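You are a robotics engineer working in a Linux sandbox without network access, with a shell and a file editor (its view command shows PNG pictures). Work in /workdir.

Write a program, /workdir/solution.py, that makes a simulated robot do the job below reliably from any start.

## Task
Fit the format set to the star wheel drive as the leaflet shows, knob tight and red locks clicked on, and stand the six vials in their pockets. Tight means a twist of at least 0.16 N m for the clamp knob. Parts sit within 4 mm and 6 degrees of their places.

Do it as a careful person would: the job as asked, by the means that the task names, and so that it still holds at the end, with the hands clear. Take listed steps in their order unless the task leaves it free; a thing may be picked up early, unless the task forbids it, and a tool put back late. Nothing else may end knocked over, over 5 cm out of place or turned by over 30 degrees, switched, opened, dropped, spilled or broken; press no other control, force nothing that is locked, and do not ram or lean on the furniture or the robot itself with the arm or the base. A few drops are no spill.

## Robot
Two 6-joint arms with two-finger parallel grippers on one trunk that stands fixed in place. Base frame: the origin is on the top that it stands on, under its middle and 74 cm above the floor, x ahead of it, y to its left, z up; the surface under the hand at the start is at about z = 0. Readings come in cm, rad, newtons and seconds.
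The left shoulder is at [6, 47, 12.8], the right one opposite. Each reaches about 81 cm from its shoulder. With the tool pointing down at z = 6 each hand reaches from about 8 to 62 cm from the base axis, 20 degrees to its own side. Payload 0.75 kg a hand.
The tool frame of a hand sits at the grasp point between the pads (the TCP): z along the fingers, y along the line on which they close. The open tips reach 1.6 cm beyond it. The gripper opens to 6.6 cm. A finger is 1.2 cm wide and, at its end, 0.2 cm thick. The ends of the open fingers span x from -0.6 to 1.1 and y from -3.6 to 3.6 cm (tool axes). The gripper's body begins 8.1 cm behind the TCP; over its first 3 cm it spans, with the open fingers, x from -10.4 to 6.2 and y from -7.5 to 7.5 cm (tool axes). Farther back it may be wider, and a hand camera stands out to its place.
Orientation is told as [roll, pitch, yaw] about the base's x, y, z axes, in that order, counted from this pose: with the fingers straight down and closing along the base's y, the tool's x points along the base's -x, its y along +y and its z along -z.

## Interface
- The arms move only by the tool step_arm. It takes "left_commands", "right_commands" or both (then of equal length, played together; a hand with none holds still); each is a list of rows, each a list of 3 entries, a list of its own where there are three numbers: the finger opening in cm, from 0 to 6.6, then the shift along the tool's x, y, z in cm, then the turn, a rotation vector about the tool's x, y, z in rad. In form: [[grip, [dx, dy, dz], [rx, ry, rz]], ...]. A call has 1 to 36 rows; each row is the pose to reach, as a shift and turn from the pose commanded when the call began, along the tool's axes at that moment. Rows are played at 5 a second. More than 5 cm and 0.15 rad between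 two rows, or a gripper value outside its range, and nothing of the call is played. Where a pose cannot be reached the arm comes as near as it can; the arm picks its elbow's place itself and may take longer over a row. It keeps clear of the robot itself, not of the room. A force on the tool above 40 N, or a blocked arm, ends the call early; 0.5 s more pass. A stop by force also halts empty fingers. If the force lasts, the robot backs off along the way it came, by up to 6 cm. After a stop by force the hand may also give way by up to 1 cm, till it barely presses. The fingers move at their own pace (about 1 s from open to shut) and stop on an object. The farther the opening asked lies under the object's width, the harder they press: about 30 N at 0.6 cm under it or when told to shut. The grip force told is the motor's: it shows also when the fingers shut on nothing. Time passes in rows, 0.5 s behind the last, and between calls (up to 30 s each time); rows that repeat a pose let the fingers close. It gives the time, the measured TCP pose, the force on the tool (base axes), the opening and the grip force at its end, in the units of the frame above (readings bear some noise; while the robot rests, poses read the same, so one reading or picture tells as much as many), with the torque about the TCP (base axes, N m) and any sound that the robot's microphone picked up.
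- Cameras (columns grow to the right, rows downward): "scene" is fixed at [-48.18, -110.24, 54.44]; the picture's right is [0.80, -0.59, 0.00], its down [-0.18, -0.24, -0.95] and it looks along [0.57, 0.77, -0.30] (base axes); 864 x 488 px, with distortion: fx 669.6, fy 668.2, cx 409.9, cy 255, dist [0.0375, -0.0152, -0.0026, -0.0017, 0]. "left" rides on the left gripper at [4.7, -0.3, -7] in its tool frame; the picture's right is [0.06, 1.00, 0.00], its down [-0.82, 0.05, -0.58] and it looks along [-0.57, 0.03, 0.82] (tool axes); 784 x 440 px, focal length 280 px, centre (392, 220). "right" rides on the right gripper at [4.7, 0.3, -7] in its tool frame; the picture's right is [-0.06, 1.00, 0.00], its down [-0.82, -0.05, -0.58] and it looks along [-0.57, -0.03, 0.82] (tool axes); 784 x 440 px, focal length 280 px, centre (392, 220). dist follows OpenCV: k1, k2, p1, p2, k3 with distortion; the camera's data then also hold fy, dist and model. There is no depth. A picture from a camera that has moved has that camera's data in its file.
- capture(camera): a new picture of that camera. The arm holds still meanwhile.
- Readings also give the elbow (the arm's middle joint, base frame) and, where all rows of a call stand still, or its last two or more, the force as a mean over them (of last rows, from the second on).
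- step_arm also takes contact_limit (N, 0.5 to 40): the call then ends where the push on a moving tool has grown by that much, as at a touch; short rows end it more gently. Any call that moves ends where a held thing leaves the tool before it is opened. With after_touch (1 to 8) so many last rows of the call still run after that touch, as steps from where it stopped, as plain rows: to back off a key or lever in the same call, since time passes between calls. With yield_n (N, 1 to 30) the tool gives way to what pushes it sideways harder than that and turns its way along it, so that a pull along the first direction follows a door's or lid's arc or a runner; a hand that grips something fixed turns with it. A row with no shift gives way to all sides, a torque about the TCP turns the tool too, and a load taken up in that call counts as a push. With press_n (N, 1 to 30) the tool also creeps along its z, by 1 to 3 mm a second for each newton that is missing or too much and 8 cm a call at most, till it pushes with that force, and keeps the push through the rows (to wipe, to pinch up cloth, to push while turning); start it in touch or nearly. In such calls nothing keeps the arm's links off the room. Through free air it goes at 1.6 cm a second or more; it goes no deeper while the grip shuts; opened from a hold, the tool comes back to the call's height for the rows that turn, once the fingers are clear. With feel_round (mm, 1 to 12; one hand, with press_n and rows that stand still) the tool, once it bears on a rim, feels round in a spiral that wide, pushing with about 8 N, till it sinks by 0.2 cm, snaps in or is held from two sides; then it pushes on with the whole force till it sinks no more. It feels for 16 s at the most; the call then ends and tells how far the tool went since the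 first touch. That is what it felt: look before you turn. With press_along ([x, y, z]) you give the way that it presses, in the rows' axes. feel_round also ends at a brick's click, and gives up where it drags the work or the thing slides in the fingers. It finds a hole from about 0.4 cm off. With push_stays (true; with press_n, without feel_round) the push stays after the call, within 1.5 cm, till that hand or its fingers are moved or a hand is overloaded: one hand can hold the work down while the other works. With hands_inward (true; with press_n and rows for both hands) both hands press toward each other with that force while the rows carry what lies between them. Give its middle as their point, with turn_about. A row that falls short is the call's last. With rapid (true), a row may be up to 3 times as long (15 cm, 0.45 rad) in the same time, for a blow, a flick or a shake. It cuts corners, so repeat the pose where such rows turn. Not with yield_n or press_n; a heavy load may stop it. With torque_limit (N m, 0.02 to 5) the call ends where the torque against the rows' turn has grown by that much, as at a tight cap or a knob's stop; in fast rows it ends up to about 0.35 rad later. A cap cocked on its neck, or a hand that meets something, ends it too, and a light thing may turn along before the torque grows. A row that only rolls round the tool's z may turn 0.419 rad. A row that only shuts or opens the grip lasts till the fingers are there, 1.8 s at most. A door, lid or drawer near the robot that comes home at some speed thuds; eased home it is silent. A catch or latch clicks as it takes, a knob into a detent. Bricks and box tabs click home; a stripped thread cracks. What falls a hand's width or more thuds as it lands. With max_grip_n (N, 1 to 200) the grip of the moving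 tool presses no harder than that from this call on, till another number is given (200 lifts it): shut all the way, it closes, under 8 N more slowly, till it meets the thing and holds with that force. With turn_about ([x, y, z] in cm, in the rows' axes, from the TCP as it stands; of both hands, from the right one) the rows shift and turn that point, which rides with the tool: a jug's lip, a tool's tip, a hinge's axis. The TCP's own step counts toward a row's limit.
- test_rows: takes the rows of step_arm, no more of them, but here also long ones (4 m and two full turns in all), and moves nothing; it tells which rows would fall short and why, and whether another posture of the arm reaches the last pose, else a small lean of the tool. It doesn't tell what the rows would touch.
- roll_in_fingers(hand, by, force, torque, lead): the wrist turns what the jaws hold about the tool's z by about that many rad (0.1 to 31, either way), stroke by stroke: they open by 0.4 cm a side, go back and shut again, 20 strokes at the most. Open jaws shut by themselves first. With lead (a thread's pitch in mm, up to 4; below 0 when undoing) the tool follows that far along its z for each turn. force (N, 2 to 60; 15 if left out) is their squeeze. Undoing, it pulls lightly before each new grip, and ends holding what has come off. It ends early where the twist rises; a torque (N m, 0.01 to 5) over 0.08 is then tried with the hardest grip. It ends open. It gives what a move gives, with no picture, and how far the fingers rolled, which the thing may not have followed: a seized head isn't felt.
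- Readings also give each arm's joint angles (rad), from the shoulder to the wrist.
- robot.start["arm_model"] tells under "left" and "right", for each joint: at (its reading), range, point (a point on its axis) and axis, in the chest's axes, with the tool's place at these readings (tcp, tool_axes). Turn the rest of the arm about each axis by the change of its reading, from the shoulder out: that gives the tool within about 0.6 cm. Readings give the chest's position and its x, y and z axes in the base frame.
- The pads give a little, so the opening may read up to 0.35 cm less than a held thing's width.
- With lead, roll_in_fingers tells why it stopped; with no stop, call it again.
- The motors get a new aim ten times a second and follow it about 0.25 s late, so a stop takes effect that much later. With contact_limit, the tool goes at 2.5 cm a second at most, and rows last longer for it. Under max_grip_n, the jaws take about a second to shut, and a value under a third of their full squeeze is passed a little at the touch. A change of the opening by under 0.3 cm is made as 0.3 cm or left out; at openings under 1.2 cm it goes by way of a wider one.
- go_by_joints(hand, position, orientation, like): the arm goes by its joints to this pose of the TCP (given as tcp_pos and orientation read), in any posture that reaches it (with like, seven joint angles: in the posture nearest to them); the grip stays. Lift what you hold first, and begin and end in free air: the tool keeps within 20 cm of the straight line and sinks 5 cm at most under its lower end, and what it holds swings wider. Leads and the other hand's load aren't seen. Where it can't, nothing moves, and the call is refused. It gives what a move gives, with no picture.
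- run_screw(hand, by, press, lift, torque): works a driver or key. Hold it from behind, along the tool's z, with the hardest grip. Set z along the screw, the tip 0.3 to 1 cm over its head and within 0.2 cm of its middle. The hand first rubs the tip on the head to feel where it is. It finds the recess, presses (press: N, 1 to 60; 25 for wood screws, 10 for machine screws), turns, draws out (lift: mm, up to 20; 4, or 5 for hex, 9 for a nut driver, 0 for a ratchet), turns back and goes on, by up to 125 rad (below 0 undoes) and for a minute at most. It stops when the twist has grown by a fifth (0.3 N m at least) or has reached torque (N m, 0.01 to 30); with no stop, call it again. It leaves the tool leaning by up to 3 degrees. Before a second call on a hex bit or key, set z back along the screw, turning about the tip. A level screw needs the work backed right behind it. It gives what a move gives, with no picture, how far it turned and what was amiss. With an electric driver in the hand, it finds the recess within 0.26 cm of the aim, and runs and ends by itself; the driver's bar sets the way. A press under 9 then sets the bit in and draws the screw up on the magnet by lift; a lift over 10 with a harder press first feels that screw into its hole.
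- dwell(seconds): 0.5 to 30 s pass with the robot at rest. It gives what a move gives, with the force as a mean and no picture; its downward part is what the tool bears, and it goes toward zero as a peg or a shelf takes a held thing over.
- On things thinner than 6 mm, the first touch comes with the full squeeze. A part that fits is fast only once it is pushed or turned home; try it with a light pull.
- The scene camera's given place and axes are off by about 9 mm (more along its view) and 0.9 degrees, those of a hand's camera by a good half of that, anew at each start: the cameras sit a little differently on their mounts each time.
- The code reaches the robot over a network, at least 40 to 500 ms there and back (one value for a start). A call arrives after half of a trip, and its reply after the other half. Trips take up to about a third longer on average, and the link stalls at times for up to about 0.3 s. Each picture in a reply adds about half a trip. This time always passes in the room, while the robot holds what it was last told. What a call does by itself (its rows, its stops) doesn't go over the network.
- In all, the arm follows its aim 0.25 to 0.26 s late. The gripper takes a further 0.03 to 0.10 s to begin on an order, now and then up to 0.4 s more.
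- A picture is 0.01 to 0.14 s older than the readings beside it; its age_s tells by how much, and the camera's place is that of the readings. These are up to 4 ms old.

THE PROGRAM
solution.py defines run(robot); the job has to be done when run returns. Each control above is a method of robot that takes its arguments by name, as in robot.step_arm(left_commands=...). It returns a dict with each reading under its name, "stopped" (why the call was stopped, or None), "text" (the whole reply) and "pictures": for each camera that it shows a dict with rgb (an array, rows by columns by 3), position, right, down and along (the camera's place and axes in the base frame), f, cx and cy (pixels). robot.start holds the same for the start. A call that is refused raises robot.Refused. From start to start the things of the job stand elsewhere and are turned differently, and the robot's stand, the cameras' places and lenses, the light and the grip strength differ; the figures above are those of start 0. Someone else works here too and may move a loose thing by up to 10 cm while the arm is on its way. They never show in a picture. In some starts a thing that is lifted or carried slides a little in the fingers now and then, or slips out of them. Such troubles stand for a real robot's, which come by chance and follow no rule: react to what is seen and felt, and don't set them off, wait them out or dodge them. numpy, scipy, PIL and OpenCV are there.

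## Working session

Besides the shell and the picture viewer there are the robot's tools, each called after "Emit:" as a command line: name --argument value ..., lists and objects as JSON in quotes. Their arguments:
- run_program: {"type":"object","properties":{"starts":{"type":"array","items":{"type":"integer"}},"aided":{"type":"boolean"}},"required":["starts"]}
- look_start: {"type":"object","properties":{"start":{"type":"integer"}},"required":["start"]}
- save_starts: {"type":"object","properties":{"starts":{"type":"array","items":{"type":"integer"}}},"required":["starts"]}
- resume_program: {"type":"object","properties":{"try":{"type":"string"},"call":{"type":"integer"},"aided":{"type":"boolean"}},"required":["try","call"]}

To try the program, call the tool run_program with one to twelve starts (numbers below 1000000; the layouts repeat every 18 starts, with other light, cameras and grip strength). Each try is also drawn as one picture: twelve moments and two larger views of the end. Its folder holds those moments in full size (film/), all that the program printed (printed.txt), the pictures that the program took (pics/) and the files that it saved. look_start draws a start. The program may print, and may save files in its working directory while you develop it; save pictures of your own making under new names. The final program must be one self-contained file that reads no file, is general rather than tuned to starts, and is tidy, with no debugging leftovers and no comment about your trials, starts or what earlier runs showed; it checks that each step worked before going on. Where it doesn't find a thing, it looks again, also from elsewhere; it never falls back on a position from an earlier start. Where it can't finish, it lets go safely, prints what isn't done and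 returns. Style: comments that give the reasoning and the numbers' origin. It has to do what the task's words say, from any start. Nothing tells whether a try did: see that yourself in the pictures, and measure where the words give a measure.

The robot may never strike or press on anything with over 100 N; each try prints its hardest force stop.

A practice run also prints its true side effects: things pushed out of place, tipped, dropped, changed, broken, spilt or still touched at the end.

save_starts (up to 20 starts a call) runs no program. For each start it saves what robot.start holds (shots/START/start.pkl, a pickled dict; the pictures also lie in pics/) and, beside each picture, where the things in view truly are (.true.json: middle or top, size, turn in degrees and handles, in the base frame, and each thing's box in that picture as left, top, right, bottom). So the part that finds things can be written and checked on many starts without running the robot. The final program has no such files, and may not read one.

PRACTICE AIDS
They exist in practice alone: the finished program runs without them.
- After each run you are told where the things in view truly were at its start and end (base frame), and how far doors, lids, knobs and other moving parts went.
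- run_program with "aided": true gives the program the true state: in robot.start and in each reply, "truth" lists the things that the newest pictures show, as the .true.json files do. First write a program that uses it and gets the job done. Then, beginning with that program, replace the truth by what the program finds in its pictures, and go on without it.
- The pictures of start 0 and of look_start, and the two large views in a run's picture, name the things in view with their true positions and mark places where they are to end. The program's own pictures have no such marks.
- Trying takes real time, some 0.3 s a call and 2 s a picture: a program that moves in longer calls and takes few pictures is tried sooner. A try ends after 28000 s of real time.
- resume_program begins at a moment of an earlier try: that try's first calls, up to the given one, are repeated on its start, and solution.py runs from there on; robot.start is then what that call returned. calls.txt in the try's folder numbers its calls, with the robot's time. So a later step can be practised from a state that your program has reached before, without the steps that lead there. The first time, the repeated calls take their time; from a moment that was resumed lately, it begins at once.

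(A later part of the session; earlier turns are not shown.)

```bash
cd /workdir; cat src/a_geom.py src/b_shape.py src/c_parts.py
```

```text
import cv2
import numpy as np
from numpy import cos, pi, sin
from numpy.linalg import inv, norm

# ---------------------------------------------------------------- geometry
# Lengths are in cm, angles in rad; a pose is a 4 x 4 matrix in the base frame.

UP = np.array([0., 0., 1.])


def rot(vector):
    return cv2.Rodrigues(np.asarray(vector, float))[0]


def rotvec(R):
    """The rotation vector of R, exact also for the smallest turns."""
    v = np.array([R[2, 1] - R[1, 2], R[0, 2] - R[2, 0], R[1, 0] - R[0, 1]]) / 2
    s, c = norm(v), (np.trace(R) - 1) / 2
    if c < -0.9:
        return cv2.Rodrigues(np.ascontiguousarray(R))[0].ravel()
    return v if s < 1e-9 else v * np.arctan2(s, c) / s


def rx(a):
    return np.array([[1, 0, 0], [0, cos(a), -sin(a)], [0, sin(a), cos(a)]])


def ry(a):
    return np.array([[cos(a), 0, sin(a)], [0, 1, 0], [-sin(a), 0, cos(a)]])


def rz(a):
    return np.array([[cos(a), -sin(a), 0], [sin(a), cos(a), 0], [0, 0, 1]])


def pose(p=(0, 0, 0), R=None):
    T = np.eye(4)
    T[:3, 3] = p
    if R is not None:
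        T[:3, :3] = R
    return T


def apply(T, points):
    return np.asarray(points, float) @ T[:3, :3].T + T[:3, 3]


def nudge(T, step):
    """T shifted by step[:3] and turned about its own origin by step[3:], in base axes."""
    return pose(T[:3, 3] + step[:3], rot(step[3:]) @ T[:3, :3])


def gap(A, B):
    """The nudge that takes B to A."""
    return np.r_[A[:3, 3] - B[:3, 3], rotvec(A[:3, :3] @ B[:3, :3].T)]


def lifted(T, height):
    return pose(UP * height) @ T


def wrap(a, period=2 * pi):
    return (a + period / 2) % period - period / 2


def heading(v):
    return np.arctan2(v[1], v[0])


def lean_of(T):
    """The angle between a pose's z axis and straight up."""
    return np.arccos(np.clip(T[2, 2], -1, 1))


def tool_turn(yaw, tilt=0.0):
    """Tool axes with the camera looking toward yaw and the fingers raised that way by tilt."""
    return rz(yaw) @ ry(pi - tilt)


# ---------------------------------------------------------------- shapes

def circle(radius, centre=(0, 0), n=32):
    a = np.arange(n) * 2 * pi / n
    return np.c_[cos(a), sin(a)] * radius + centre


def rectangle(half_x, half_y):
    return np.array([[1, 1], [-1, 1], [-1, -1], [1, -1]]) * [half_x, half_y]


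def polar(radius, angles):
    return np.c_[cos(angles), sin(angles)] * radius


class Prism:
    """An outline (anticlockwise) with holes, drawn out from z0 to z1. Every model is a list of these."""

    def __init__(self, outline, z0, z1, holes=(), pitch=0.3, edges='top bottom sides'):
        self.z0, self.z1, self.pitch, self.edges = z0, z1, pitch, edges
        self.loops = [np.asarray(outline, float)] + [np.asarray(h, float)[::-1] for h in holes]
        self.a = np.vstack(self.loops)
        self.d = np.vstack([np.roll(loop, -1, 0) - loop for loop in self.loops])
        self.rims = [self._spread(loop) for loop in self.loops]

    def _spread(self, loop):
        """Points at even steps along a loop, with its direction there."""
        d = np.roll(loop, -1, 0) - loop
        length = norm(d, axis=1)
        ends = np.cumsum(length)
        n = max(10, int(ends[-1] / self.pitch))
        s = (np.arange(n) + 0.5) * ends[-1] / n
        k = np.searchsorted(ends, s)
        along = d[k] / length[k, None]
        return loop[k] + along * (s - ends[k] + length[k])[:, None], along

    def lines(self, eye):
        """Rows of (point, direction) on the edges that face the eye."""
        found = []
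        for number, (p, along) in enumerate(self.rims):
            to_eye = eye[:2] - p
            facing = along[:, 1] * to_eye[:, 0] - along[:, 0] * to_eye[:, 1] > 0
            for name, z, open_face in (('top', self.z1, eye[2] > self.z1), ('bottom', self.z0, eye[2] < self.z0)):
                if name in self.edges and (open_face or number == 0):
                    k = facing | open_face
                    found.append(np.c_[p[k], np.full(k.sum(), z), along[k], np.zeros(k.sum())])
        if 'sides' in self.edges:
            corners = self.loops[0]
            d = self.d[:len(corners)] / norm(self.d[:len(corners)], axis=1)[:, None]
            to_eye = eye[:2] - corners
            facing = d[:, 1] * to_eye[:, 0] - d[:, 0] * to_eye[:, 1] > 0
            before = np.roll(facing, 1)
            sharp = (d * np.roll(d, 1, 0)).sum(1) < 0.7
            n = max(1, int((self.z1 - self.z0) / min(self.pitch, 0.4)))
            for z in self.z0 + (np.arange(n) + 0.5) / n * (self.z1 - self.z0):
                p = corners[(facing != before) | (facing & sharp)]
                found.append(np.c_[p, np.tile([z, 0, 0, 1], (len(p), 1))])
        return np.vstack(found) if found else np.zeros((0, 6))

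    def hides(self, points, eye):
        """Which points the eye can't see for this prism: the ray crosses a wall, or is inside at half height."""
        ray = eye - points
        ray /= norm(ray, axis=1)[:, None]
        rise = np.where(abs(ray[:, 2]) < 1e-6, 1e-6, ray[:, 2])
        span = np.sort([(self.z0 + 0.02 - points[:, 2]) / rise, (self.z1 - 0.02 - points[:, 2]) / rise], axis=0)
        # The first 0.25 cm of a ray are left out, so that an edge doesn't hide behind its own wall.
        near, far = np.maximum(span[0], 0.25)[:, None], span[1][:, None]
        to = self.a - points[:, None, :2]
        cross = ray[:, :1] * self.d[:, 1] - ray[:, 1:2] * self.d[:, 0] + 1e-12
        t = (to[..., 0] * self.d[:, 1] - to[..., 1] * self.d[:, 0]) / cross
        s = (to[..., 0] * ray[:, 1:2] - to[..., 1] * ray[:, :1]) / cross
        hit = (s >= 0) & (s < 1)
        through_wall = (hit & (t > near) & (t < far)).any(1)
        inside = (hit & (t > (near + far) / 2)).sum(1) % 2 == 1
        return (far[:, 0] > near[:, 0]) & (through_wall | inside)


class Wires:
    """Straight edges that hide nothing, given as (from, to, number of points)."""

    def __init__(self, lines):
        rows = []
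        for a, b, n in lines:
            a, b = np.asarray(a, float), np.asarray(b, float)
            rows += [np.r_[a + (b - a) * t, (b - a) / norm(b - a)] for t in np.linspace(0.08, 0.92, n)]
        self.rows = np.array(rows)

    def lines(self, eye):
        return self.rows

    def hides(self, points, eye):
        return np.zeros(len(points), bool)


def visible_edges(model, X, eye, screens=()):
    """The edges of the model at X that the eye sees, in the model's frame. Screens are (model, pose) in the way."""
    local = apply(inv(X), eye)
    edges = np.vstack([prism.lines(local) for prism in model])
    for other, Y in [(model, X), *screens]:
        for prism in other:
            edges = edges[~prism.hides(apply(inv(Y) @ X, edges[:, :3]), apply(inv(Y), eye))]
    return edges


# ---------------------------------------------------------------- the parts
# Sizes were measured from close pictures. The drive's frame has its origin on the
# table under the shaft, and its y toward a guide.

PLATE_TOP = 1.2
SHAFT_TOP, STUD_TOP = 5.88, 8.46
POST_SHOULDER, POST_TOP = 2.78, 5.34
POSTS = rectangle(5.73, 7.335)
PLATE = ([Prism(rectangle(9.015, 12.25), 0, PLATE_TOP, pitch=1.2, edges='top'),
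          Prism(rectangle(0.7, 0.7), PLATE_TOP, SHAFT_TOP, pitch=0.45),
          Prism(circle(0.385, n=24), SHAFT_TOP, STUD_TOP, edges='top sides')]
         + [Prism(circle(0.2, c, 12), PLATE_TOP, PLATE_TOP + 0.05, edges='top') for c in rectangle(7.96, 11.245)]
         + [Prism(circle(0.79, c, 24), PLATE_TOP, POST_SHOULDER, pitch=0.45) for c in POSTS]
         + [Prism(circle(0.395, c, 24), POST_SHOULDER, POST_TOP, edges='top sides') for c in POSTS])


# The corners of a finger's outline as its own camera sees it, in tool axes, with y counted from the pad.
FINGER_OUTLINE = np.array([[1.58, 1.81, -2.2], [0.83, 0.17, 1.6], [0.83, -0.03, 1.63], [-0.18, 0.0, 1.62],
                           [-1.86, 0.46, -3.0]])


def finger_model(opening):
    lines = []
    for side in (-1, 1):
        knuckle, tip_outer, tip_near, tip_far, root = (FINGER_OUTLINE + [0, opening / 2, 0]) * [1, side, 1]
        lines += [(tip_outer, knuckle, 20), (tip_near, tip_far, 8), (tip_far, root, 20)]
    return [Wires(lines)]
```

```bash
cd /workdir; cat src/d_vision.py src/f_calib.py
```

```text
# ---------------------------------------------------------------- pictures

class View:
    """A hand camera's picture with the camera's corrected pose."""

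    def __init__(self, picture, camera):
        self.rgb = np.ascontiguousarray(picture['rgb'])
        self.smooth = cv2.GaussianBlur(self.rgb.astype(np.float32), (0, 0), 0.6)
        self.f, self.centre = picture['f'], np.array([picture['cx'], picture['cy']])
        self.camera = camera
        self.blocked = np.zeros(self.rgb.shape[:2], bool)

    @property
    def eye(self):
        return self.camera[:3, 3]

    def block_fingers(self, tool, opening):
        """Marks the pixels that the hand's own fingers cover: they fill the lower corners."""
        mask = np.zeros(self.blocked.shape, np.uint8)
        for side in (-1, 1):
            corners = self.project(apply(tool, (FINGER_OUTLINE + [0, opening / 2, 0]) * [1, side, 1]))
            knuckle, tip_outer, tip_near, tip_far, root = corners
            down = tip_far + (root - tip_far) * 8
            outline = [knuckle + [side * 2000, -20], knuckle + [0, -12], knuckle, tip_outer, tip_near, tip_far,
                       down, down + [side * 2000, 0]]
            cv2.fillPoly(mask, [np.round(outline).astype(np.int32)], 1)
        self.blocked = cv2.dilate(mask, np.ones((7, 7), np.uint8)) > 0

    def project(self, points):
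        q = (np.asarray(points, float) - self.eye) @ self.camera[:3, :3]
        return q[..., :2] / np.maximum(q[..., 2:], 0.01) * self.f + self.centre

    def rays(self, pixels):
        xy = (np.asarray(pixels, float) - self.centre) / self.f
        return np.concatenate([xy, np.ones(xy.shape[:-1] + (1,))], -1) @ self.camera[:3, :3].T

    def on_plane(self, pixels, z):
        d = self.rays(pixels)
        return self.eye + d * (z - self.eye[2]) / np.minimum(d[..., 2:], -1e-3)

    def shows(self, pixels):
        """Which pixels lie in the picture and off the fingers."""
        u, v = np.moveaxis(np.round(np.clip(pixels, -9, 9999)).astype(int), -1, 0)
        rows, columns = self.blocked.shape
        inside = (u > 2) & (u < columns - 3) & (v > 2) & (v < rows - 3)
        return inside & ~self.blocked[np.clip(v, 0, rows - 1), np.clip(u, 0, columns - 1)]

    def trace(self, X, edges):
        """Where the edges of a model at X lie in the picture, and their normals there."""
        points = apply(X, edges[..., :3])
        pixels = self.project(points)
        along = self.project(points + 0.01 * edges[..., 3:] @ X[:3, :3].T) - pixels
        along /= norm(along, axis=-1)[..., None] + 1e-12
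        return pixels, along[..., ::-1] * [-1, 1]

    def sample(self, pixels):
        pixels = pixels.astype(np.float32)
        return cv2.remap(self.smooth, pixels[..., 0], pixels[..., 1], cv2.INTER_LINEAR,
                         borderMode=cv2.BORDER_REPLICATE)

    def find_edges(self, pixels, normals, spread):
        """How far along each normal the likeliest colour step lies, and its weight from 0 to 1."""
        s = np.arange(-2 * spread - 2.5, 2 * spread + 2.6, 0.5)
        line = pixels[:, None] + s[:, None] * normals[:, None]
        side = (normals[:, ::-1] * [-1, 1])[:, None]
        left, middle, right = (self.sample(line + k * side) for k in (-1, 0, 1))
        mean = (left + middle + right) / 3
        step = norm(mean[:, 4:] - mean[:, :-4], axis=2) / 2
        # A step that runs along the normal instead of across it belongs to another edge.
        step = np.maximum(step - 0.5 * norm(right - left, axis=2)[:, 2:-2] / 2, 0)
        a, b, c, s = step[:, :-2], step[:, 1:-1], step[:, 2:], s[3:-3]
        score = np.where((b >= a) & (b > c), b / (b + 8) * np.exp(-0.5 * (s / spread) ** 2), 0)
        i, j = np.arange(len(pixels)), score.argmax(1)
        a, b, c = a[i, j], b[i, j], c[i, j]
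        shift = s[j] + 0.5 * np.clip(0.5 * (a - c) / (a - 2 * b + c - 1e-9), -1, 1)
        # The cameras' grain makes steps of up to about 3 grey levels a pixel.
        return shift, np.where(score[i, j] > 0, b ** 2 / (b ** 2 + 16), 0)

    def edge_maps(self, slack):
        """For 8 normal directions: the strength of the best such edge within slack pixels, from 0 to 1."""
        image = cv2.GaussianBlur(self.smooth, (0, 0), 0.8)
        gx, gy = cv2.Sobel(image, -1, 1, 0) / 8, cv2.Sobel(image, -1, 0, 1) / 8
        kernel = cv2.getStructuringElement(cv2.MORPH_ELLIPSE, (2 * slack + 1,) * 2)
        maps = []
        for a in np.arange(8) * pi / 8:
            across = norm(gx * np.float32(cos(a)) + gy * np.float32(sin(a)), axis=2)
            along = norm(gy * np.float32(cos(a)) - gx * np.float32(sin(a)), axis=2)
            step = np.maximum(across - 2 * along, 0) * ~self.blocked
            maps.append(cv2.dilate((step ** 2 / (step ** 2 + 16)).astype(np.float32), kernel))
        return np.array(maps)


class Fit:
    """A model's pose X fitted to the edges in some views.

    sigma is how far the guess may be off (3 shifts, 3 turns, base axes). quality is the share of the
    model's edge points that found an edge within a pixel, and info the pictures' own certainty.
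    """

    def __init__(self, views, model, guess, sigma, screens=(), spreads=(4, 3, 2, 1.5, 1), start=None):
        self.X = guess if start is None else start
        prior = np.diag(1 / np.asarray(sigma, float) ** 2)
        self.quality, self.count, self.info = 0.0, 0, np.zeros((6, 6))
        for k, spread in enumerate(spreads):
            if k in (0, len(spreads) - 2):
                edges = [visible_edges(model, self.X, view.eye, screens) for view in views]
            parts = [self._measure(view, e, spread) for view, e in zip(views, edges)]
            J, shift, weight = (np.concatenate(column) for column in zip(*parts))
            if len(shift) < 10:
                self.quality = 0.0
                return
            step = np.zeros(6)
            for _ in range(5):
                miss = shift - J @ step
                # Neighbouring points err together, so each counts as if it were 1 px off.
                w = weight / (1 + (miss / (0.6 * spread)) ** 2)
                self.info = J.T @ (J * w[:, None])
                step = np.linalg.solve(self.info + prior, J.T @ (w * shift) + prior @ gap(guess, self.X))
            self.X = nudge(self.X, step)
            self.count = len(shift)
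            self.quality = float(np.mean(weight * np.exp(-0.5 * ((shift - J @ step) / 0.7) ** 2)))

    def _measure(self, view, edges, spread):
        pixels, normals = view.trace(self.X, edges)
        k = view.shows(pixels)
        if not k.any():
            return np.zeros((0, 6)), np.zeros(0), np.zeros(0)
        pixels, normals, arms = pixels[k], normals[k], edges[k, :3] @ self.X[:3, :3].T
        depth = (arms + self.X[:3, 3] - view.eye) @ view.camera[:3, 2]
        pull = np.c_[normals * view.f, -(normals * (pixels - view.centre)).sum(1)] / depth[:, None]
        pull = pull @ view.camera[:3, :3].T
        return (np.c_[pull, np.cross(arms, pull)], *view.find_edges(pixels, normals, spread))


def best_places(view, model, poses, slack, keep):
    """Those of many poses at which the model meets most edges. The poses must show it from about the same side."""
    poses = np.array(poses)
    edges = visible_edges(model, poses[len(poses) // 2], view.eye)
    maps = view.edge_maps(slack)
    scores = []
    for batch in np.array_split(poses, len(poses) // 500 + 1):
        turned = batch[:, :3, :3].transpose(0, 2, 1)
        world = np.concatenate([edges[:, :3] @ turned + batch[:, None, :3, 3], edges[:, 3:] @ turned], 2)
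        pixels, normals = view.trace(np.eye(4), world)
        seen = view.shows(pixels)
        u, v = np.moveaxis(np.round(pixels * seen[..., None]).astype(int), -1, 0)
        way = np.round(np.arctan2(normals[..., 1], normals[..., 0]) / (pi / 8)).astype(int) % 8
        # A hidden point counts a little, about as much as one that meets an edge by chance.
        scores.append(np.where(seen, maps[way, v, u], 0.3).mean(1))
    return [poses[k] for k in np.argsort(-np.concatenate(scores))[:keep]]


# ---------------------------------------------------------------- calibration

class Calibration:
    """Finds the arms' errors and the drive's place together, from all views of the drive so far."""

    # What the task says of the errors: some degrees at the wrist, and half a cm and half a degree at a camera.
    ARM_SIGMA = np.r_[0.025, 0.01, 0.015, 0.035, 0.035, 0.035, [0.12] * 3, [0.45] * 3, [0.007] * 3]
    READING_SIGMA = np.r_[[0.02] * 3, [0.001] * 3]

    def __init__(self, arms):
        self.arms = arms
        self.place = None              # x, y and yaw of the drive
        self.sightings = []
        self.finger_fits = []

    @property
    def drive(self):
        return self.drive_at(self.place)

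    @staticmethod
    def drive_at(place):
        return pose([place[0], place[1], 0], rz(place[2]))

    def add_fingers(self, view):
        """The open fingers in a picture tell how the camera sits on its mount."""
        arm = view.arm
        own = View(dict(rgb=view.rgb, f=view.f, cx=view.centre[0], cy=view.centre[1]), arm.given_mount)
        model, steps = finger_model(arm.opening), np.arange(-1.5, 1.51, 0.15)
        if any(a is arm for a, _, _ in self.finger_fits):
            guesses = [arm.given_mount @ inv(arm.mount())]
        else:
            guesses = best_places(own, model, [pose([x, y, z]) for x in steps for y in steps for z in steps], 3, 6)
        fit = max((Fit([own], model, X, [1, 1, 1, 0.02, 0.02, 0.02]) for X in guesses), key=lambda f: f.quality)
        if fit.quality > 0.75:
            # Every picture shows the same fingers, so more of them add little: 0.4 mm and 0.2 degrees remain.
            weight = inv(inv(fit.info + np.eye(6)) + np.diag(np.r_[[0.08] * 3, [0.008] * 3] ** 2))
            self.finger_fits.append((arm, fit.X, np.linalg.cholesky(weight).T))
            self.solve()

    def add_drive(self, view, fit):
        lever = np.eye(6)
        lever[:3, 3:] = np.cross(np.eye(3), fit.X[:3, 3] - view.tool[:3, 3]).T
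        spread = inv(fit.info + np.eye(6) * 0.01) + lever @ np.diag(self.READING_SIGMA ** 2) @ lever.T
        if self.place is None:
            self.place = np.r_[fit.X[:2, 3], heading(fit.X[:3, 0])]
        self.sightings.append((view.arm, view.q, view.camera, fit.X, np.linalg.cholesky(inv(spread)).T))
        self.solve()

    def misfits(self, x):
        errors = dict(zip(self.arms, x[3:].reshape(2, -1)))
        drive, mounts = self.drive_at(x[:3]), {arm: arm.mount(errors[arm]) for arm in self.arms}
        rows = [root @ gap(X, camera @ inv(arm.tool_at(q, errors[arm]) @ mounts[arm]) @ drive)
                for arm, q, camera, X, root in self.sightings]
        rows += [root @ gap(X, arm.given_mount @ inv(mounts[arm])) for arm, X, root in self.finger_fits]
        return np.array(rows)

    def solve(self):
        x = np.r_[np.zeros(3) if self.place is None else self.place, self.arms[0].errors, self.arms[1].errors]
        prior = np.r_[[1e-6] * 3, np.tile(1 / self.ARM_SIGMA ** 2, 2)]
        for attempt in range(3):
            r = self.misfits(x)
            if attempt < 2:
                J = np.array([(self.misfits(x + e) - r).ravel() for e in np.eye(len(x)) * 1e-5]).T / 1e-5
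            # After the first step, a view that disagrees with the rest counts less.
            w = np.repeat(1 / (1 + (attempt > 0) * (r ** 2).sum(1) / 25), 6)
            x -= np.linalg.solve(J.T @ (J * w[:, None]) + np.diag(prior), J.T @ (w * r.ravel()) + prior * x)
        if self.place is not None:
            self.place = x[:3]
        for arm, errors in zip(self.arms, x[3:].reshape(2, -1)):
            arm.errors = errors
```

```bash
cd /workdir; cat src/e_arm.py; cat dev/x_cal.py; cat dev/z_log.py dev/build.sh dev/lib.py dev/plot.py
```

```text
# ---------------------------------------------------------------- the arms

OPEN = 6.6
JOINTS = [0, 1, 3, 4, 5, 6]   # the third of the seven readings is a joint that these arms don't have


class Trouble(Exception):
    """A step didn't work; it may be tried again."""


class Arm:
    """One arm. Its joints are counted alike for both arms: waist, shoulder, elbow, roll, pitch, roll.

    The motors' readings are off by a constant angle in each joint, and the camera sits a little off on
    its mount. Calibration finds both; every pose that goes in or out here is a true one.
    """

    def __init__(self, robot, name):
        self.robot, self.name = robot, name
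        self.side = 1 if name == 'left' else -1
        model, chest = robot.start['arm_model'][name], np.array(robot.start['chest position'])
        shoulder, elbow, wrist = np.array(model['point'])[[1, 3, 5]]
        self.shoulder = shoulder + chest
        self.upper, self.fore, self.hand = norm(elbow - shoulder), norm(wrist - elbow), norm(model['tcp'] - wrist)
        self.crank = np.arccos((elbow - shoulder)[2] / self.upper) - model['at'][1]
        self.limits = np.array(model['range'])[JOINTS]
        s = self.side
        axes = np.array([[0.06 * s, -0.818, -0.573], [0.998, 0.049 * s, 0.035 * s], [0, -0.574, 0.819]])
        self.given_mount = pose([4.7, -0.3 * s, -7], rot(rotvec(axes)))
        self.errors = np.zeros(15)     # 6 joint offsets, the base's shift, the camera's nudge on its mount
        self.biases = []               # of the TCP readings against the poses that come with the pictures
        self.grip = OPEN
        self.read(robot.start)
        self.lag = np.zeros(6)         # how far each joint's command leads its reading

    # -- kinematics

    def forward(self, q):
        base = rz(q[0])
        R = base @ ry(q[1] + q[2])
        wrist = self.shoulder + base @ ry(q[1] + self.crank) @ UP * self.upper + R[:, 2] * self.fore
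        R = R @ rz(q[3]) @ ry(q[4]) @ rz(q[5])
        return pose(wrist + R[:, 2] * self.hand, R)

    def inverse(self, T):
        """The joints for a pose, elbow up and wrist unflipped; too far a pose gets the stretched arm."""
        w = T[:3, 3] - T[:3, 2] * self.hand - self.shoulder
        a, b = self.upper, self.fore
        d = np.clip(norm(w), 5, a + b - 0.01)
        upper = np.arctan2(norm(w[:2]), w[2]) - np.arccos((a * a + d * d - b * b) / (2 * a * d))
        q = [heading(w), upper - self.crank, np.arccos((d * d - a * a - b * b) / (2 * a * b)) + self.crank]
        R = (rz(q[0]) @ ry(q[1] + q[2])).T @ T[:3, :3]
        return np.r_[q, np.arctan2(R[1, 2], R[0, 2]), np.arccos(np.clip(R[2, 2], -1, 1)), np.arctan2(R[2, 1], -R[2, 0])]

    def tool_at(self, q, errors=None):
        errors = self.errors if errors is None else errors
        return pose(errors[6:9]) @ self.forward(q + errors[:6])

    def mount(self, errors=None):
        return nudge(self.given_mount, (self.errors if errors is None else errors)[9:])

    def joints_for(self, T):
        return self.inverse(pose(-self.errors[6:9]) @ T) - self.errors[:6]

    def stretch(self, T):
        """The wrist's distance from the shoulder; the arm is straight at 60.6."""
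        return norm(T[:3, 3] - T[:3, 2] * self.hand - self.shoulder)

    def reaches(self, T, stretch=57.5):
        """Near full stretch the joints' friction reads as 30 N and more, and the hand can't be guided."""
        if self.stretch(T) > stretch:
            return False
        q = self.joints_for(T)
        return bool((q > self.limits[:, 0] + 0.1).all() and (q < self.limits[:, 1] - 0.1).all()
                    and q[4] > 0.3 and abs(q[3]) < 1.6)

    @property
    def tool(self):
        return self.tool_at(self.q)

    # -- readings

    def read(self, reply):
        roll, pitch, yaw = reply[self.name + '_orientation']
        self.reading = pose(reply[self.name + '_tcp_pos'], rz(yaw) @ ry(pitch) @ rx(roll) @ ry(pi))
        bias = np.median(self.biases, 0) if self.biases else np.zeros(6)
        self.q = self.inverse(nudge(self.reading, bias))
        self.opening = reply[self.name + '_opening']

    def look(self):
        picture = self.robot.capture(camera=self.name)['pictures'][self.name]
        axes = np.array([picture['right'], picture['down'], picture['along']]).T
        read = pose(picture['position'], rot(rotvec(axes))) @ inv(self.given_mount)
        self.biases.append(gap(read, self.reading))
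        q = self.inverse(read)
        view = View(picture, self.tool_at(q) @ self.mount())
        view.arm, view.q, view.tool = self, q, self.tool_at(q)
        view.block_fingers(view.tool, self.opening)
        return view

    # -- motion

    def play_band(self, q):
        """How far each joint's command must lead for it to move down and up: its friction, as measured.

        The shoulder's grows with the reach, as it then carries more.
        """
        reach = self.upper * sin(q[1] + self.crank) + self.fore * sin(q[1] + q[2])
        shoulder = (-0.012 - 0.0007 * max(reach - 28, -8), 0.014 - 0.0002 * (reach - 28))
        return np.array([[-0.003, shoulder[0], -0.009, -0.003, -0.004, -0.004],
                         [0.003, shoulder[1], 0.007, 0.003, 0.004, 0.004]])

    def send(self, commands, **options):
        """Plays rows that lead to these commanded joints, counted from the present command."""
        back = inv(self.forward(self.q + self.lag))
        steps = [back @ self.forward(q) for q in commands]
        rows = [[float(self.grip), T[:3, 3].tolist(), rotvec(T[:3, :3]).tolist()] for T in steps]
        reply = self.robot.step_arm(**{self.name + '_commands': rows}, **options)
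        self.read(reply)
        self.lag = commands[-1] - self.q
        return reply

    def follow(self, path, rest=0):
        """Goes through free air along these joints, one set a row, with the friction allowed for."""
        while len(path):
            # 18 rows stay under half a turn, which a row's rotation vector can't pass.
            part, path = path[:18], path[18:]
            begin, turned_at, lag, commands = self.q, self.q, self.lag, []
            for q in part:
                low, high = self.play_band(q)
                moved = q - turned_at
                wanted = np.where(moved > 0.001, high, np.where(moved < -0.001, low, lag))
                lag = lag + np.clip(wanted - lag, -0.02, 0.02) if len(commands) < len(part) - 1 else wanted
                turned_at = np.where(abs(moved) > 0.001, q, turned_at)
                commands.append(q + lag)
            reply = self.send(commands + commands[-1:] * (0 if len(path) else rest))
            # A joint that has moved stands at the edge of its band, wherever the command was thought to be.
            slid = (abs(self.q - begin) > 0.006) & ((self.q - begin) * lag > 0)
            self.lag = np.where(slid, lag, np.clip(self.lag, low, high))
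            if reply['stopped'] or norm(gap(self.forward(self.q), self.forward(part[-1]))[:3]) > 3:
                raise Trouble(f'the {self.name} arm was held up ({reply["stopped"]})')

    def rows_between(self, at, length, turn, speed):
        """Joints along at(0..1), eased in and out, at no more than speed cm and 0.11 rad a row."""
        n = int(1.25 * max(length / speed, turn / 0.11)) + 1
        t = np.arange(1, n + 1) / n
        return [at(s) for s in t - 0.2 * sin(2 * pi * t) / (2 * pi)]

    def line(self, goal, speed=2.5):
        """The joints on the straight way to a pose."""
        begin = self.tool
        step = gap(goal, begin)
        return self.rows_between(lambda s: self.joints_for(nudge(begin, step * s)),
                                 norm(step[:3]), norm(step[3:]), speed)

    def move(self, goal, speed=2.5, rest=0):
        self.follow(self.line(goal, speed), rest)

    def swing(self, begin, end):
        """The joints on the way between two sets, never lower than the straight line between their ends."""
        heights = [self.tool_at(q)[2, 3] for q in (begin, end)]

        def at(s):
            q = begin + (end - begin) * s
            T = self.tool_at(q)
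            return self.joints_for(lifted(T, max(0, heights[0] + (heights[1] - heights[0]) * s - T[2, 3])))

        way = [self.tool_at(at(s)) for s in np.linspace(0, 1, 13)]
        steps = np.array([gap(a, b) for a, b in zip(way, way[1:])])
        return self.rows_between(at, 12 * norm(steps[:, :3], axis=1).max(), 12 * norm(steps[:, 3:], axis=1).max(), 3.4)

    def settle(self, goal, point=(0, 0, 0), across=0.05, height=0.15, turn=0.012, tries=7):
        """Corrects until a point of the tool lies that near to where the goal puts it. Tells whether it does.

        The shoulder and the elbow stick and then jump, so small corrections are left to the other joints.
        """
        scale = np.array([across, across, height, turn, turn, turn])
        tip = pose(point)
        for attempt in range(tries + 1):
            here = self.tool @ tip
            miss = gap(goal @ tip, here) / scale
            if max(norm(miss[:2]), abs(miss[2]), norm(miss[3:])) < 1:
                return True
            if attempt == tries:
                return False
            J = np.array([gap(self.tool_at(self.q + e) @ tip, here) for e in np.eye(6) * 1e-5]).T / 1e-5 / scale[:, None]
            best = None
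            for free, cost in (([0, 3, 4, 5], 0), ([0, 2, 3, 4, 5], 0.15), ([0, 1, 2, 3, 4, 5], 0.45)):
                step = np.zeros(6)
                step[free] = np.linalg.solve(J[:, free].T @ J[:, free] + np.eye(len(free)) * 200, J[:, free].T @ miss)
                cost += norm(miss - J @ step) ** 2
                if best is None or cost < best[0]:
                    best = cost, step
            n = int(abs(best[1]).max() / 0.04) + 1
            self.follow([self.q + best[1] * (k + 1) / n for k in range(n)], rest=1)

    def set_grip(self, opening, **options):
        self.grip = opening
        return self.send([self.q + self.lag] * 2, **options)


def viewpoint(arm, target, distance, yaw, tilt, row=110):
    R = tool_turn(yaw, tilt)
    ray = R @ arm.mount()[:3, :3] @ np.array([0, (row - 220) / 280, 1])
    return pose(np.asarray(target) - ray / norm(ray) * distance - R @ arm.mount()[:3, 3], R)
def go(arm, T, rest=1):
    arm.follow(arm.swing(arm.q, arm.joints_for(T)), rest)
def park(arm): go(arm, pose(arm.shoulder + [26, 0, 13], tool_turn(0)))
def azimuth(arm, p): return heading(np.asarray(p)[:2] - arm.shoulder[:2])
def calibrate(arms, cal):
    for arm in arms: park(arm)
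    for arm in arms:
        for k, (d, yaw, tilt, row) in enumerate([(36, -.4, .1, 100), (30, 0, .3, 90), (24, .6, .25, 120), (24, -1.0, .0, 90), (22, -.5, .45, 110), (22, .1, .15, 70), (28, .9, 0, 130), (26, -1.3, .35, 100)]):
            c = np.array([34, 0, 1.2]) if cal.place is None else cal.drive[:3, 3] + UP * 2
            yaw = azimuth(arm, c) - arm.side * yaw
            while True:
                T = viewpoint(arm, c, d, yaw, tilt, row)
                if arm.reaches(T): break
                tilt += .05; row += 6; yaw += .1 * wrap(azimuth(arm, c) - yaw)
            go(arm, T); v = arm.look()
            cal.add_fingers(v); v.tool = arm.tool_at(v.q); v.camera = v.tool @ arm.mount(); v.block_fingers(v.tool, arm.opening)
            if cal.place is None: poses = [pose([x, y, 0], rz(a)) for x in np.arange(22, 46, .7) for y in np.arange(-12, 12, .7) for a in np.arange(-.3, .31, .05)]
            elif k < 2: poses = [nudge(cal.drive, np.r_[x, y, 0, 0, 0, a]) for x in np.arange(-6, 6, .6) for y in np.arange(-6, 6, .6) for a in np.arange(-.15, .16, .05)]
            else: poses = [nudge(cal.drive, np.r_[x, y, 0, 0, 0, a]) for x in np.arange(-1.2, 1.21, .3) for y in np.arange(-1.2, 1.21, .3) for a in (-.03, 0, .03)]
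            f = max((Fit([v], PLATE, X, [1.5] * 3 + [.05] * 3, spreads=(6, 4, 3, 3, 2, 1.5, 1)) for X in best_places(v, PLATE, poses, 4, 12 if k < 2 else 4)), key=lambda f: f.quality)
            print(arm.name, k, 'q %.2f' % f.quality, f.count, None if cal.place is None else gap(f.X, cal.drive) * [1, 1, 1, 57, 57, 57])
            if f.quality > .6: cal.add_drive(v, f)
        park(arm)
    print(cal.place); print((cal.misfits(np.r_[cal.place, arms[0].errors, arms[1].errors]) ** 2).sum(1))
    for a in arms: print(a.errors * np.r_[[1e3] * 6, [10] * 6, [1e3] * 3])
    LOG['cal'] = (cal.place, [a.errors for a in arms])
def run(robot):
    arms = L, R = Arm(robot, 'left'), Arm(robot, 'right'); cal = Calibration(arms)
    calibrate(arms, cal)
    things = {}
    for t in robot.start['truth']: things.setdefault(t['name'], []).append(t)
    for name, ts in things.items():
        t = ts[0]; c = np.array(t['centre']); arm = L if c[1] > 0 else R
        for d, yaw, tilt, row in ((13, 0, .1, 120), (13, .9, .4, 170), (15, -.9, .2, 90), (15, -.3, .6, 230)):
            if name in ('star wheel', 'curved guide'): d += 7
            T = viewpoint(arm, c, d + 1, azimuth(arm, c) + yaw, tilt, row)
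            while T[2, 3] < (12 if c[1] < -5 else 8): d += 1; T = viewpoint(arm, c, d + 1, azimuth(arm, c) + yaw, tilt, row)
            if not arm.reaches(T): continue
            go(arm, lifted(T, 8), 0); arm.move(T); n = robot.n; e0 = gap(arm.tool, T); ok = arm.settle(T)
            print(name, 'first', e0 * [10, 10, 10, 57, 57, 57], ok, robot.n - n, gap(arm.tool, T) * [10, 10, 10, 57, 57, 57])
            v = arm.look(); LOG['notes'].append((name, v.id, t)); arm.move(lifted(T, 10))
        park(arm)


# ---- development logging
import pickle, time, traceback
LOG = dict(calls=[], fits=[], views=[], notes=[])
class Logged:
    def __init__(s, robot):
        s._r = robot; s.start = robot.start; s.Refused = robot.Refused; s.n = 0; s.caps = 0; s.truth = robot.start.get('truth')
        LOG['start'] = s.strip(robot.start)
    def strip(s, r):
        r = dict(r); r['pictures'] = {c: {k: v for k, v in p.items() if k != 'rgb'} for c, p in r.get('pictures', {}).items()}; return r
    def __getattr__(s, name):
        def call(**k):
            r = getattr(s._r, name)(**k); s.n += 1; s.caps += len(r.get('pictures', {}))
            if r.get('truth') and r.get('pictures'): s.truth = r['truth']
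            LOG['calls'].append((name, k, s.strip(r)))
            if r.get('stopped'): print('   [call', s.n, name, 'stopped:', r['stopped'], ']')
            return r
        return call
_look = Arm.look
def look(self):
    v = _look(self); v.id = len(LOG['views'])
    LOG['views'].append(dict(hand=self.name, pic=self.robot.caps - 1, call=self.robot.n, camera=v.camera, tool=v.tool, q=v.q, opening=self.opening, truth=self.robot.truth)); return v
Arm.look = look
_fit = Fit.__init__
def fit_init(self, views, model, guess, sigma, *a, **k):
    _fit(self, views, model, guess, sigma, *a, **k)
    name = next((n for n, m in globals().items() if m is model), None)
    if name and all(hasattr(v, 'id') for v in views):
        LOG['fits'].append(dict(views=[v.id for v in views], cams=[v.camera for v in views], model=name, guess=guess, sigma=sigma, X=self.X, q=self.quality, n=self.count))
Fit.__init__ = fit_init
_run = run
def run(robot):
    np.set_printoptions(precision=2, suppress=True, linewidth=200)
    t = time.time(); r = Logged(robot); globals()['ROBOT'] = r
    try:
        _run(r)
    except Exception:
        print(traceback.format_exc()[-1500:])
    finally:
        pickle.dump(LOG, open('log.pkl', 'wb')); print('real', round(time.time() - t), 's; cpu', round(time.process_time()), 'calls', r.n, 'pics', r.caps)
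#!/bin/bash
# usage: build.sh experiment.py  -> solution.py with logging
cd /workdir; cat src/[a-y]_*.py ${1:+dev/$1} dev/z_log.py > solution.py; python3 -m py_compile solution.py
import glob,pickle,time,json
exec(''.join(open(f).read() for f in sorted(glob.glob('/workdir/src/[a-y]_*.py'))))
from plot import *
np.set_printoptions(precision=3,suppress=True,linewidth=170)
def campose(p):
    R=np.array([p['right'],p['down'],p['along']]).T; u,s,vt=np.linalg.svd(R); return pose(p['position'],u@vt)
def overlay(v,items,z=2,crop=None,size=None):
    im=cv2.resize(v.rgb[:,:,::-1],None,fx=z,fy=z,interpolation=cv2.INTER_CUBIC)
    for k,(model,X) in enumerate(items):
        E=visible_edges(model,X,v.eye); uv=v.project(apply(X,E[:,:3]))
        for p in uv[v.shows(uv)]: cv2.circle(im,tuple(np.round((p+.5)*z-.5).astype(int).tolist()),1,[(0,255,255),(255,0,255),(0,255,0)][k%3],-1)
    if crop is not None:
        c=v.project(crop)*z; w,h=size; im=cv2.getRectSubPix(im,(w,h),(float(c[0]),float(c[1])))
    return im
def load(run):
    d=glob.glob(f'/workdir/runs/{run:03d}_*')[0]; L=pickle.load(open(d+'/log.pkl','rb')); L['dir']=d
    L['files']=[f for f in sorted(glob.glob(d+'/pics/*.png'),key=lambda f:int(f.split('/')[-1].split('_')[0])) if '/000_' not in f]; return L
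def getview(L,i,camera=None):
    m=L['views'][i]; rgb=cv2.imread(L['files'][m['pic']])[:,:,::-1]
    v=View(dict(rgb=rgb,f=280.2,cx=392.,cy=220.),m['camera']); v.block_fingers(m['tool'],m['opening']); v.tool=m['tool']; v.meta=m
    if camera is not None: v.camera=camera
    return v
import numpy as np, cv2
def panel(series,w=330,h=240,title=''):
    im=np.full((h,w,3),255,np.uint8)
    xs=np.concatenate([np.asarray(s[0],float) for s in series]);ys=np.concatenate([np.asarray(s[1],float) for s in series])
    x0,x1,y0,y1=xs.min(),xs.max()+1e-9,ys.min(),ys.max()+1e-9
    X=lambda x:int(10+(x-x0)/(x1-x0)*(w-20));Y=lambda y:int(h-15-(y-y0)/(y1-y0)*(h-35))
    if x0<0<x1: cv2.line(im,(X(0),0),(X(0),h),(200,200,200))
    if y0<0<y1: cv2.line(im,(0,Y(0)),(w,Y(0)),(200,200,200))
    cols=[(200,0,0),(0,0,220),(0,150,0),(0,140,255),(160,0,160),(0,0,0)]
    for k,s in enumerate(series):
        for x,y in zip(s[0],s[1]): cv2.circle(im,(X(x),Y(y)),2,cols[k%6],-1)
    cv2.putText(im,f'{title} y[{y0:.3g},{y1:.3g}]',(2,12),0,.42,(0,0,0),1,cv2.LINE_AA);cv2.putText(im,f'x[{x0:.3g},{x1:.3g}]',(2,h-3),0,.42,(0,0,0),1,cv2.LINE_AA)
    cv2.rectangle(im,(0,0),(w-1,h-1),(0,0,0));return im
def grid(ims,n,path=None):
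    ims=list(ims)
    while len(ims)%n: ims.append(np.zeros_like(ims[0]))
    m=np.vstack([np.hstack(ims[i:i+n]) for i in range(0,len(ims),n)])
    if path: cv2.imwrite(path,m)
    return m
```

View /workdir/runs/006_start2/film.png

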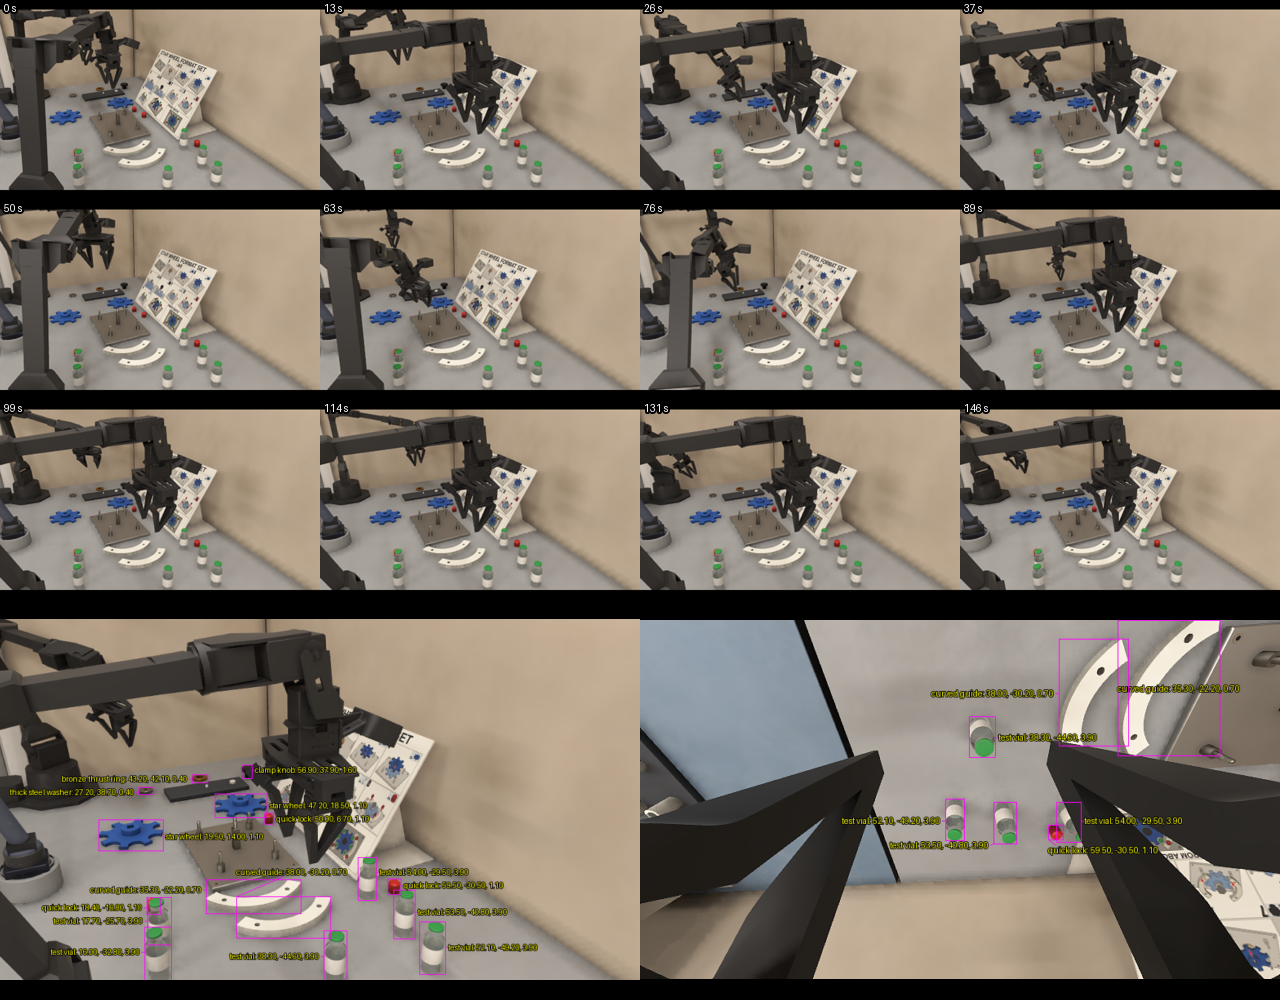

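```bash
cd /workdir; ls runs/006_start2 runs/006_start2/film; cat runs/006_start2/printed.txt; tail -30 runs/006_start2/calls.txt
```

```text
runs/006_start2:
calls.txt
film
film.png
log.pkl
pics
printed.txt
solution.py

runs/006_start2/film:
00_0s.png
01_13s.png
02_26s.png
03_37s.png
04_50s.png
05_63s.png
06_76s.png
07_89s.png
08_99s.png
09_114s.png
10_131s.png
11_146s.png
left 0 q 0.73 336 None
left 1 q 0.70 288 [-0.46 -0.48 -0.13 -0.25  0.59 -0.3 ]
left 2 q 0.68 280 [ 0.06 -0.1  -0.09 -0.08  0.19  0.07]
left 3 q 0.72 294 [ 0.03 -0.07  0.01 -0.04  0.06 -0.13]
left 4 q 0.73 288 [ 0.02  0.02  0.02  0.09  0.14 -0.06]
left 5 q 0.70 265 [ 0.01 -0.01 -0.02 -0.08 -0.15 -0.04]
left 6 q 0.67 333 [-0.02 -0.   -0.03 -0.05  0.24 -0.03]
left 7 q 0.70 306 [-0.04 -0.02  0.07  0.05  0.29 -0.01]
right 0 q 0.66 325 [-0.77  1.25 -0.02  2.35  2.87 -0.19]
right 1 q 0.66 292 [ 0.03  0.07 -0.01  0.09  0.13 -0.12]
right 2 q 0.64 294 [ 0.02  0.06 -0.07  0.04  0.03  0.02]
right 3 q 0.69 252 [-0.05  0.08 -0.   -0.02  0.16  0.  ]
right 4 q 0.70 278 [-0.03  0.02  0.05 -0.22  0.39 -0.14]
right 5 q 0.65 269 [0.02 0.02 0.01 0.13 0.06 0.16]
right 6 q 0.65 327 [ 0.01  0.02 -0.03  0.52  0.33  0.07]
right 7 q 0.72 290 [-0.02  0.01  0.03 -0.14  0.1  -0.04]
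[37.74 -4.06  0.01]
[ 4.93  2.97  7.87  1.63  1.78  1.75  3.    8.65  3.28  2.24  5.2   1.31 10.74  3.16 13.24  1.84  0.19  0.2   0.3   0.19  0.25  0.34  0.27  0.3   0.21  0.32  0.28  0.2   0.23  0.23  0.27  0.21]
[ 14.04   3.28  -0.93 -25.34  40.12  63.51   0.1   -0.68   0.32   1.98  -1.85  -7.64  -7.35   0.52  -6.32]
[ 27.83   2.53   4.36 -67.86   0.43 -10.76  -0.1    0.68   0.06  -5.87  -2.09   3.87  -1.21  -3.7   -1.1 ]
bronze thrust ring first [ 0.07 -0.58 -0.06  0.24 -0.18 -0.27] False 7 [-1.55  0.75 -3.56  0.19  0.52  0.29]
bronze thrust ring first [-0.02  0.08  1.59 -0.12 -0.35  0.17] False 7 [-0.46 -0.39 -0.27 -0.23  0.24  0.1 ]
bronze thrust ring first [-0.83  0.34  0.16 -0.28  0.1   0.06] True 1 [-0.14  0.18 -1.   -0.11 -0.13  0.07]
bronze thrust ring first [-0.71 -0.3  17.74 -0.12 -0.05  0.32] False 7 [-0.14 -1.41 16.64 -0.19 -0.08  0.18]
thick steel washer first [ 0.02  0.47  2.52  0.06 -0.16  0.07] True 1 [ 0.23  0.24 -1.48  0.08 -0.17  0.09]
   [call 88 step_arm stopped: stopped in row 11 (left hand): the arm was blocked (upper arm on something outside); the commanded pose is now the measured one ]
Traceback (most recent call last):
  File "solution.py", line 721, in run
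    _run(r)
    ~~~~^^^
  File "solution.py", line 681, in run
    go(arm, lifted(T, 8), 0); arm.move(T); n = robot.n; e0 = gap(arm.tool, T); ok = arm.settle(T)
    ~~^^^^^^^^^^^^^^^^^^^^^^
  File "solution.py", line 644, in go
    arm.follow(arm.swing(arm.q, arm.joints_for(T)), rest)
    ~~~~~~~~~~^^^^^^^^^^^^^^^^^^^^^^^^^^^^^^^^^^^^^^^^^^^
  File "solution.py", line 506, in follow
    raise Trouble(f'the {self.name} arm was held up ({reply["stopped"]})')
<run_path>.Trouble: the left arm was held up (stopped in row 11 (left hand): the arm was blocked (upper arm on something outside); the commanded pose is now the measured one)

real 97 s; cpu 7 calls 88 pics 21
59 104.7 s step_arm
60 105.7 s step_arm
61 106.7 s step_arm
62 107.8 s step_arm
63 107.9 s capture
64 109.8 s step_arm
65 114.0 s step_arm
66 115.5 s step_arm
67 116.9 s step_arm
68 117.9 s step_arm
69 118.0 s capture
70 119.9 s step_arm
71 124.3 s step_arm
72 125.8 s step_arm
73 126.7 s step_arm
74 127.6 s step_arm
75 128.4 s step_arm
76 129.3 s step_arm
77 130.1 s step_arm
78 130.9 s step_arm
79 131.8 s step_arm
80 131.9 s capture
81 133.6 s step_arm
82 137.1 s step_arm
83 139.0 s step_arm
84 140.4 s step_arm
85 141.5 s step_arm
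86 141.6 s capture
87 143.5 s step_arm
88 146.2 s step_arm
```

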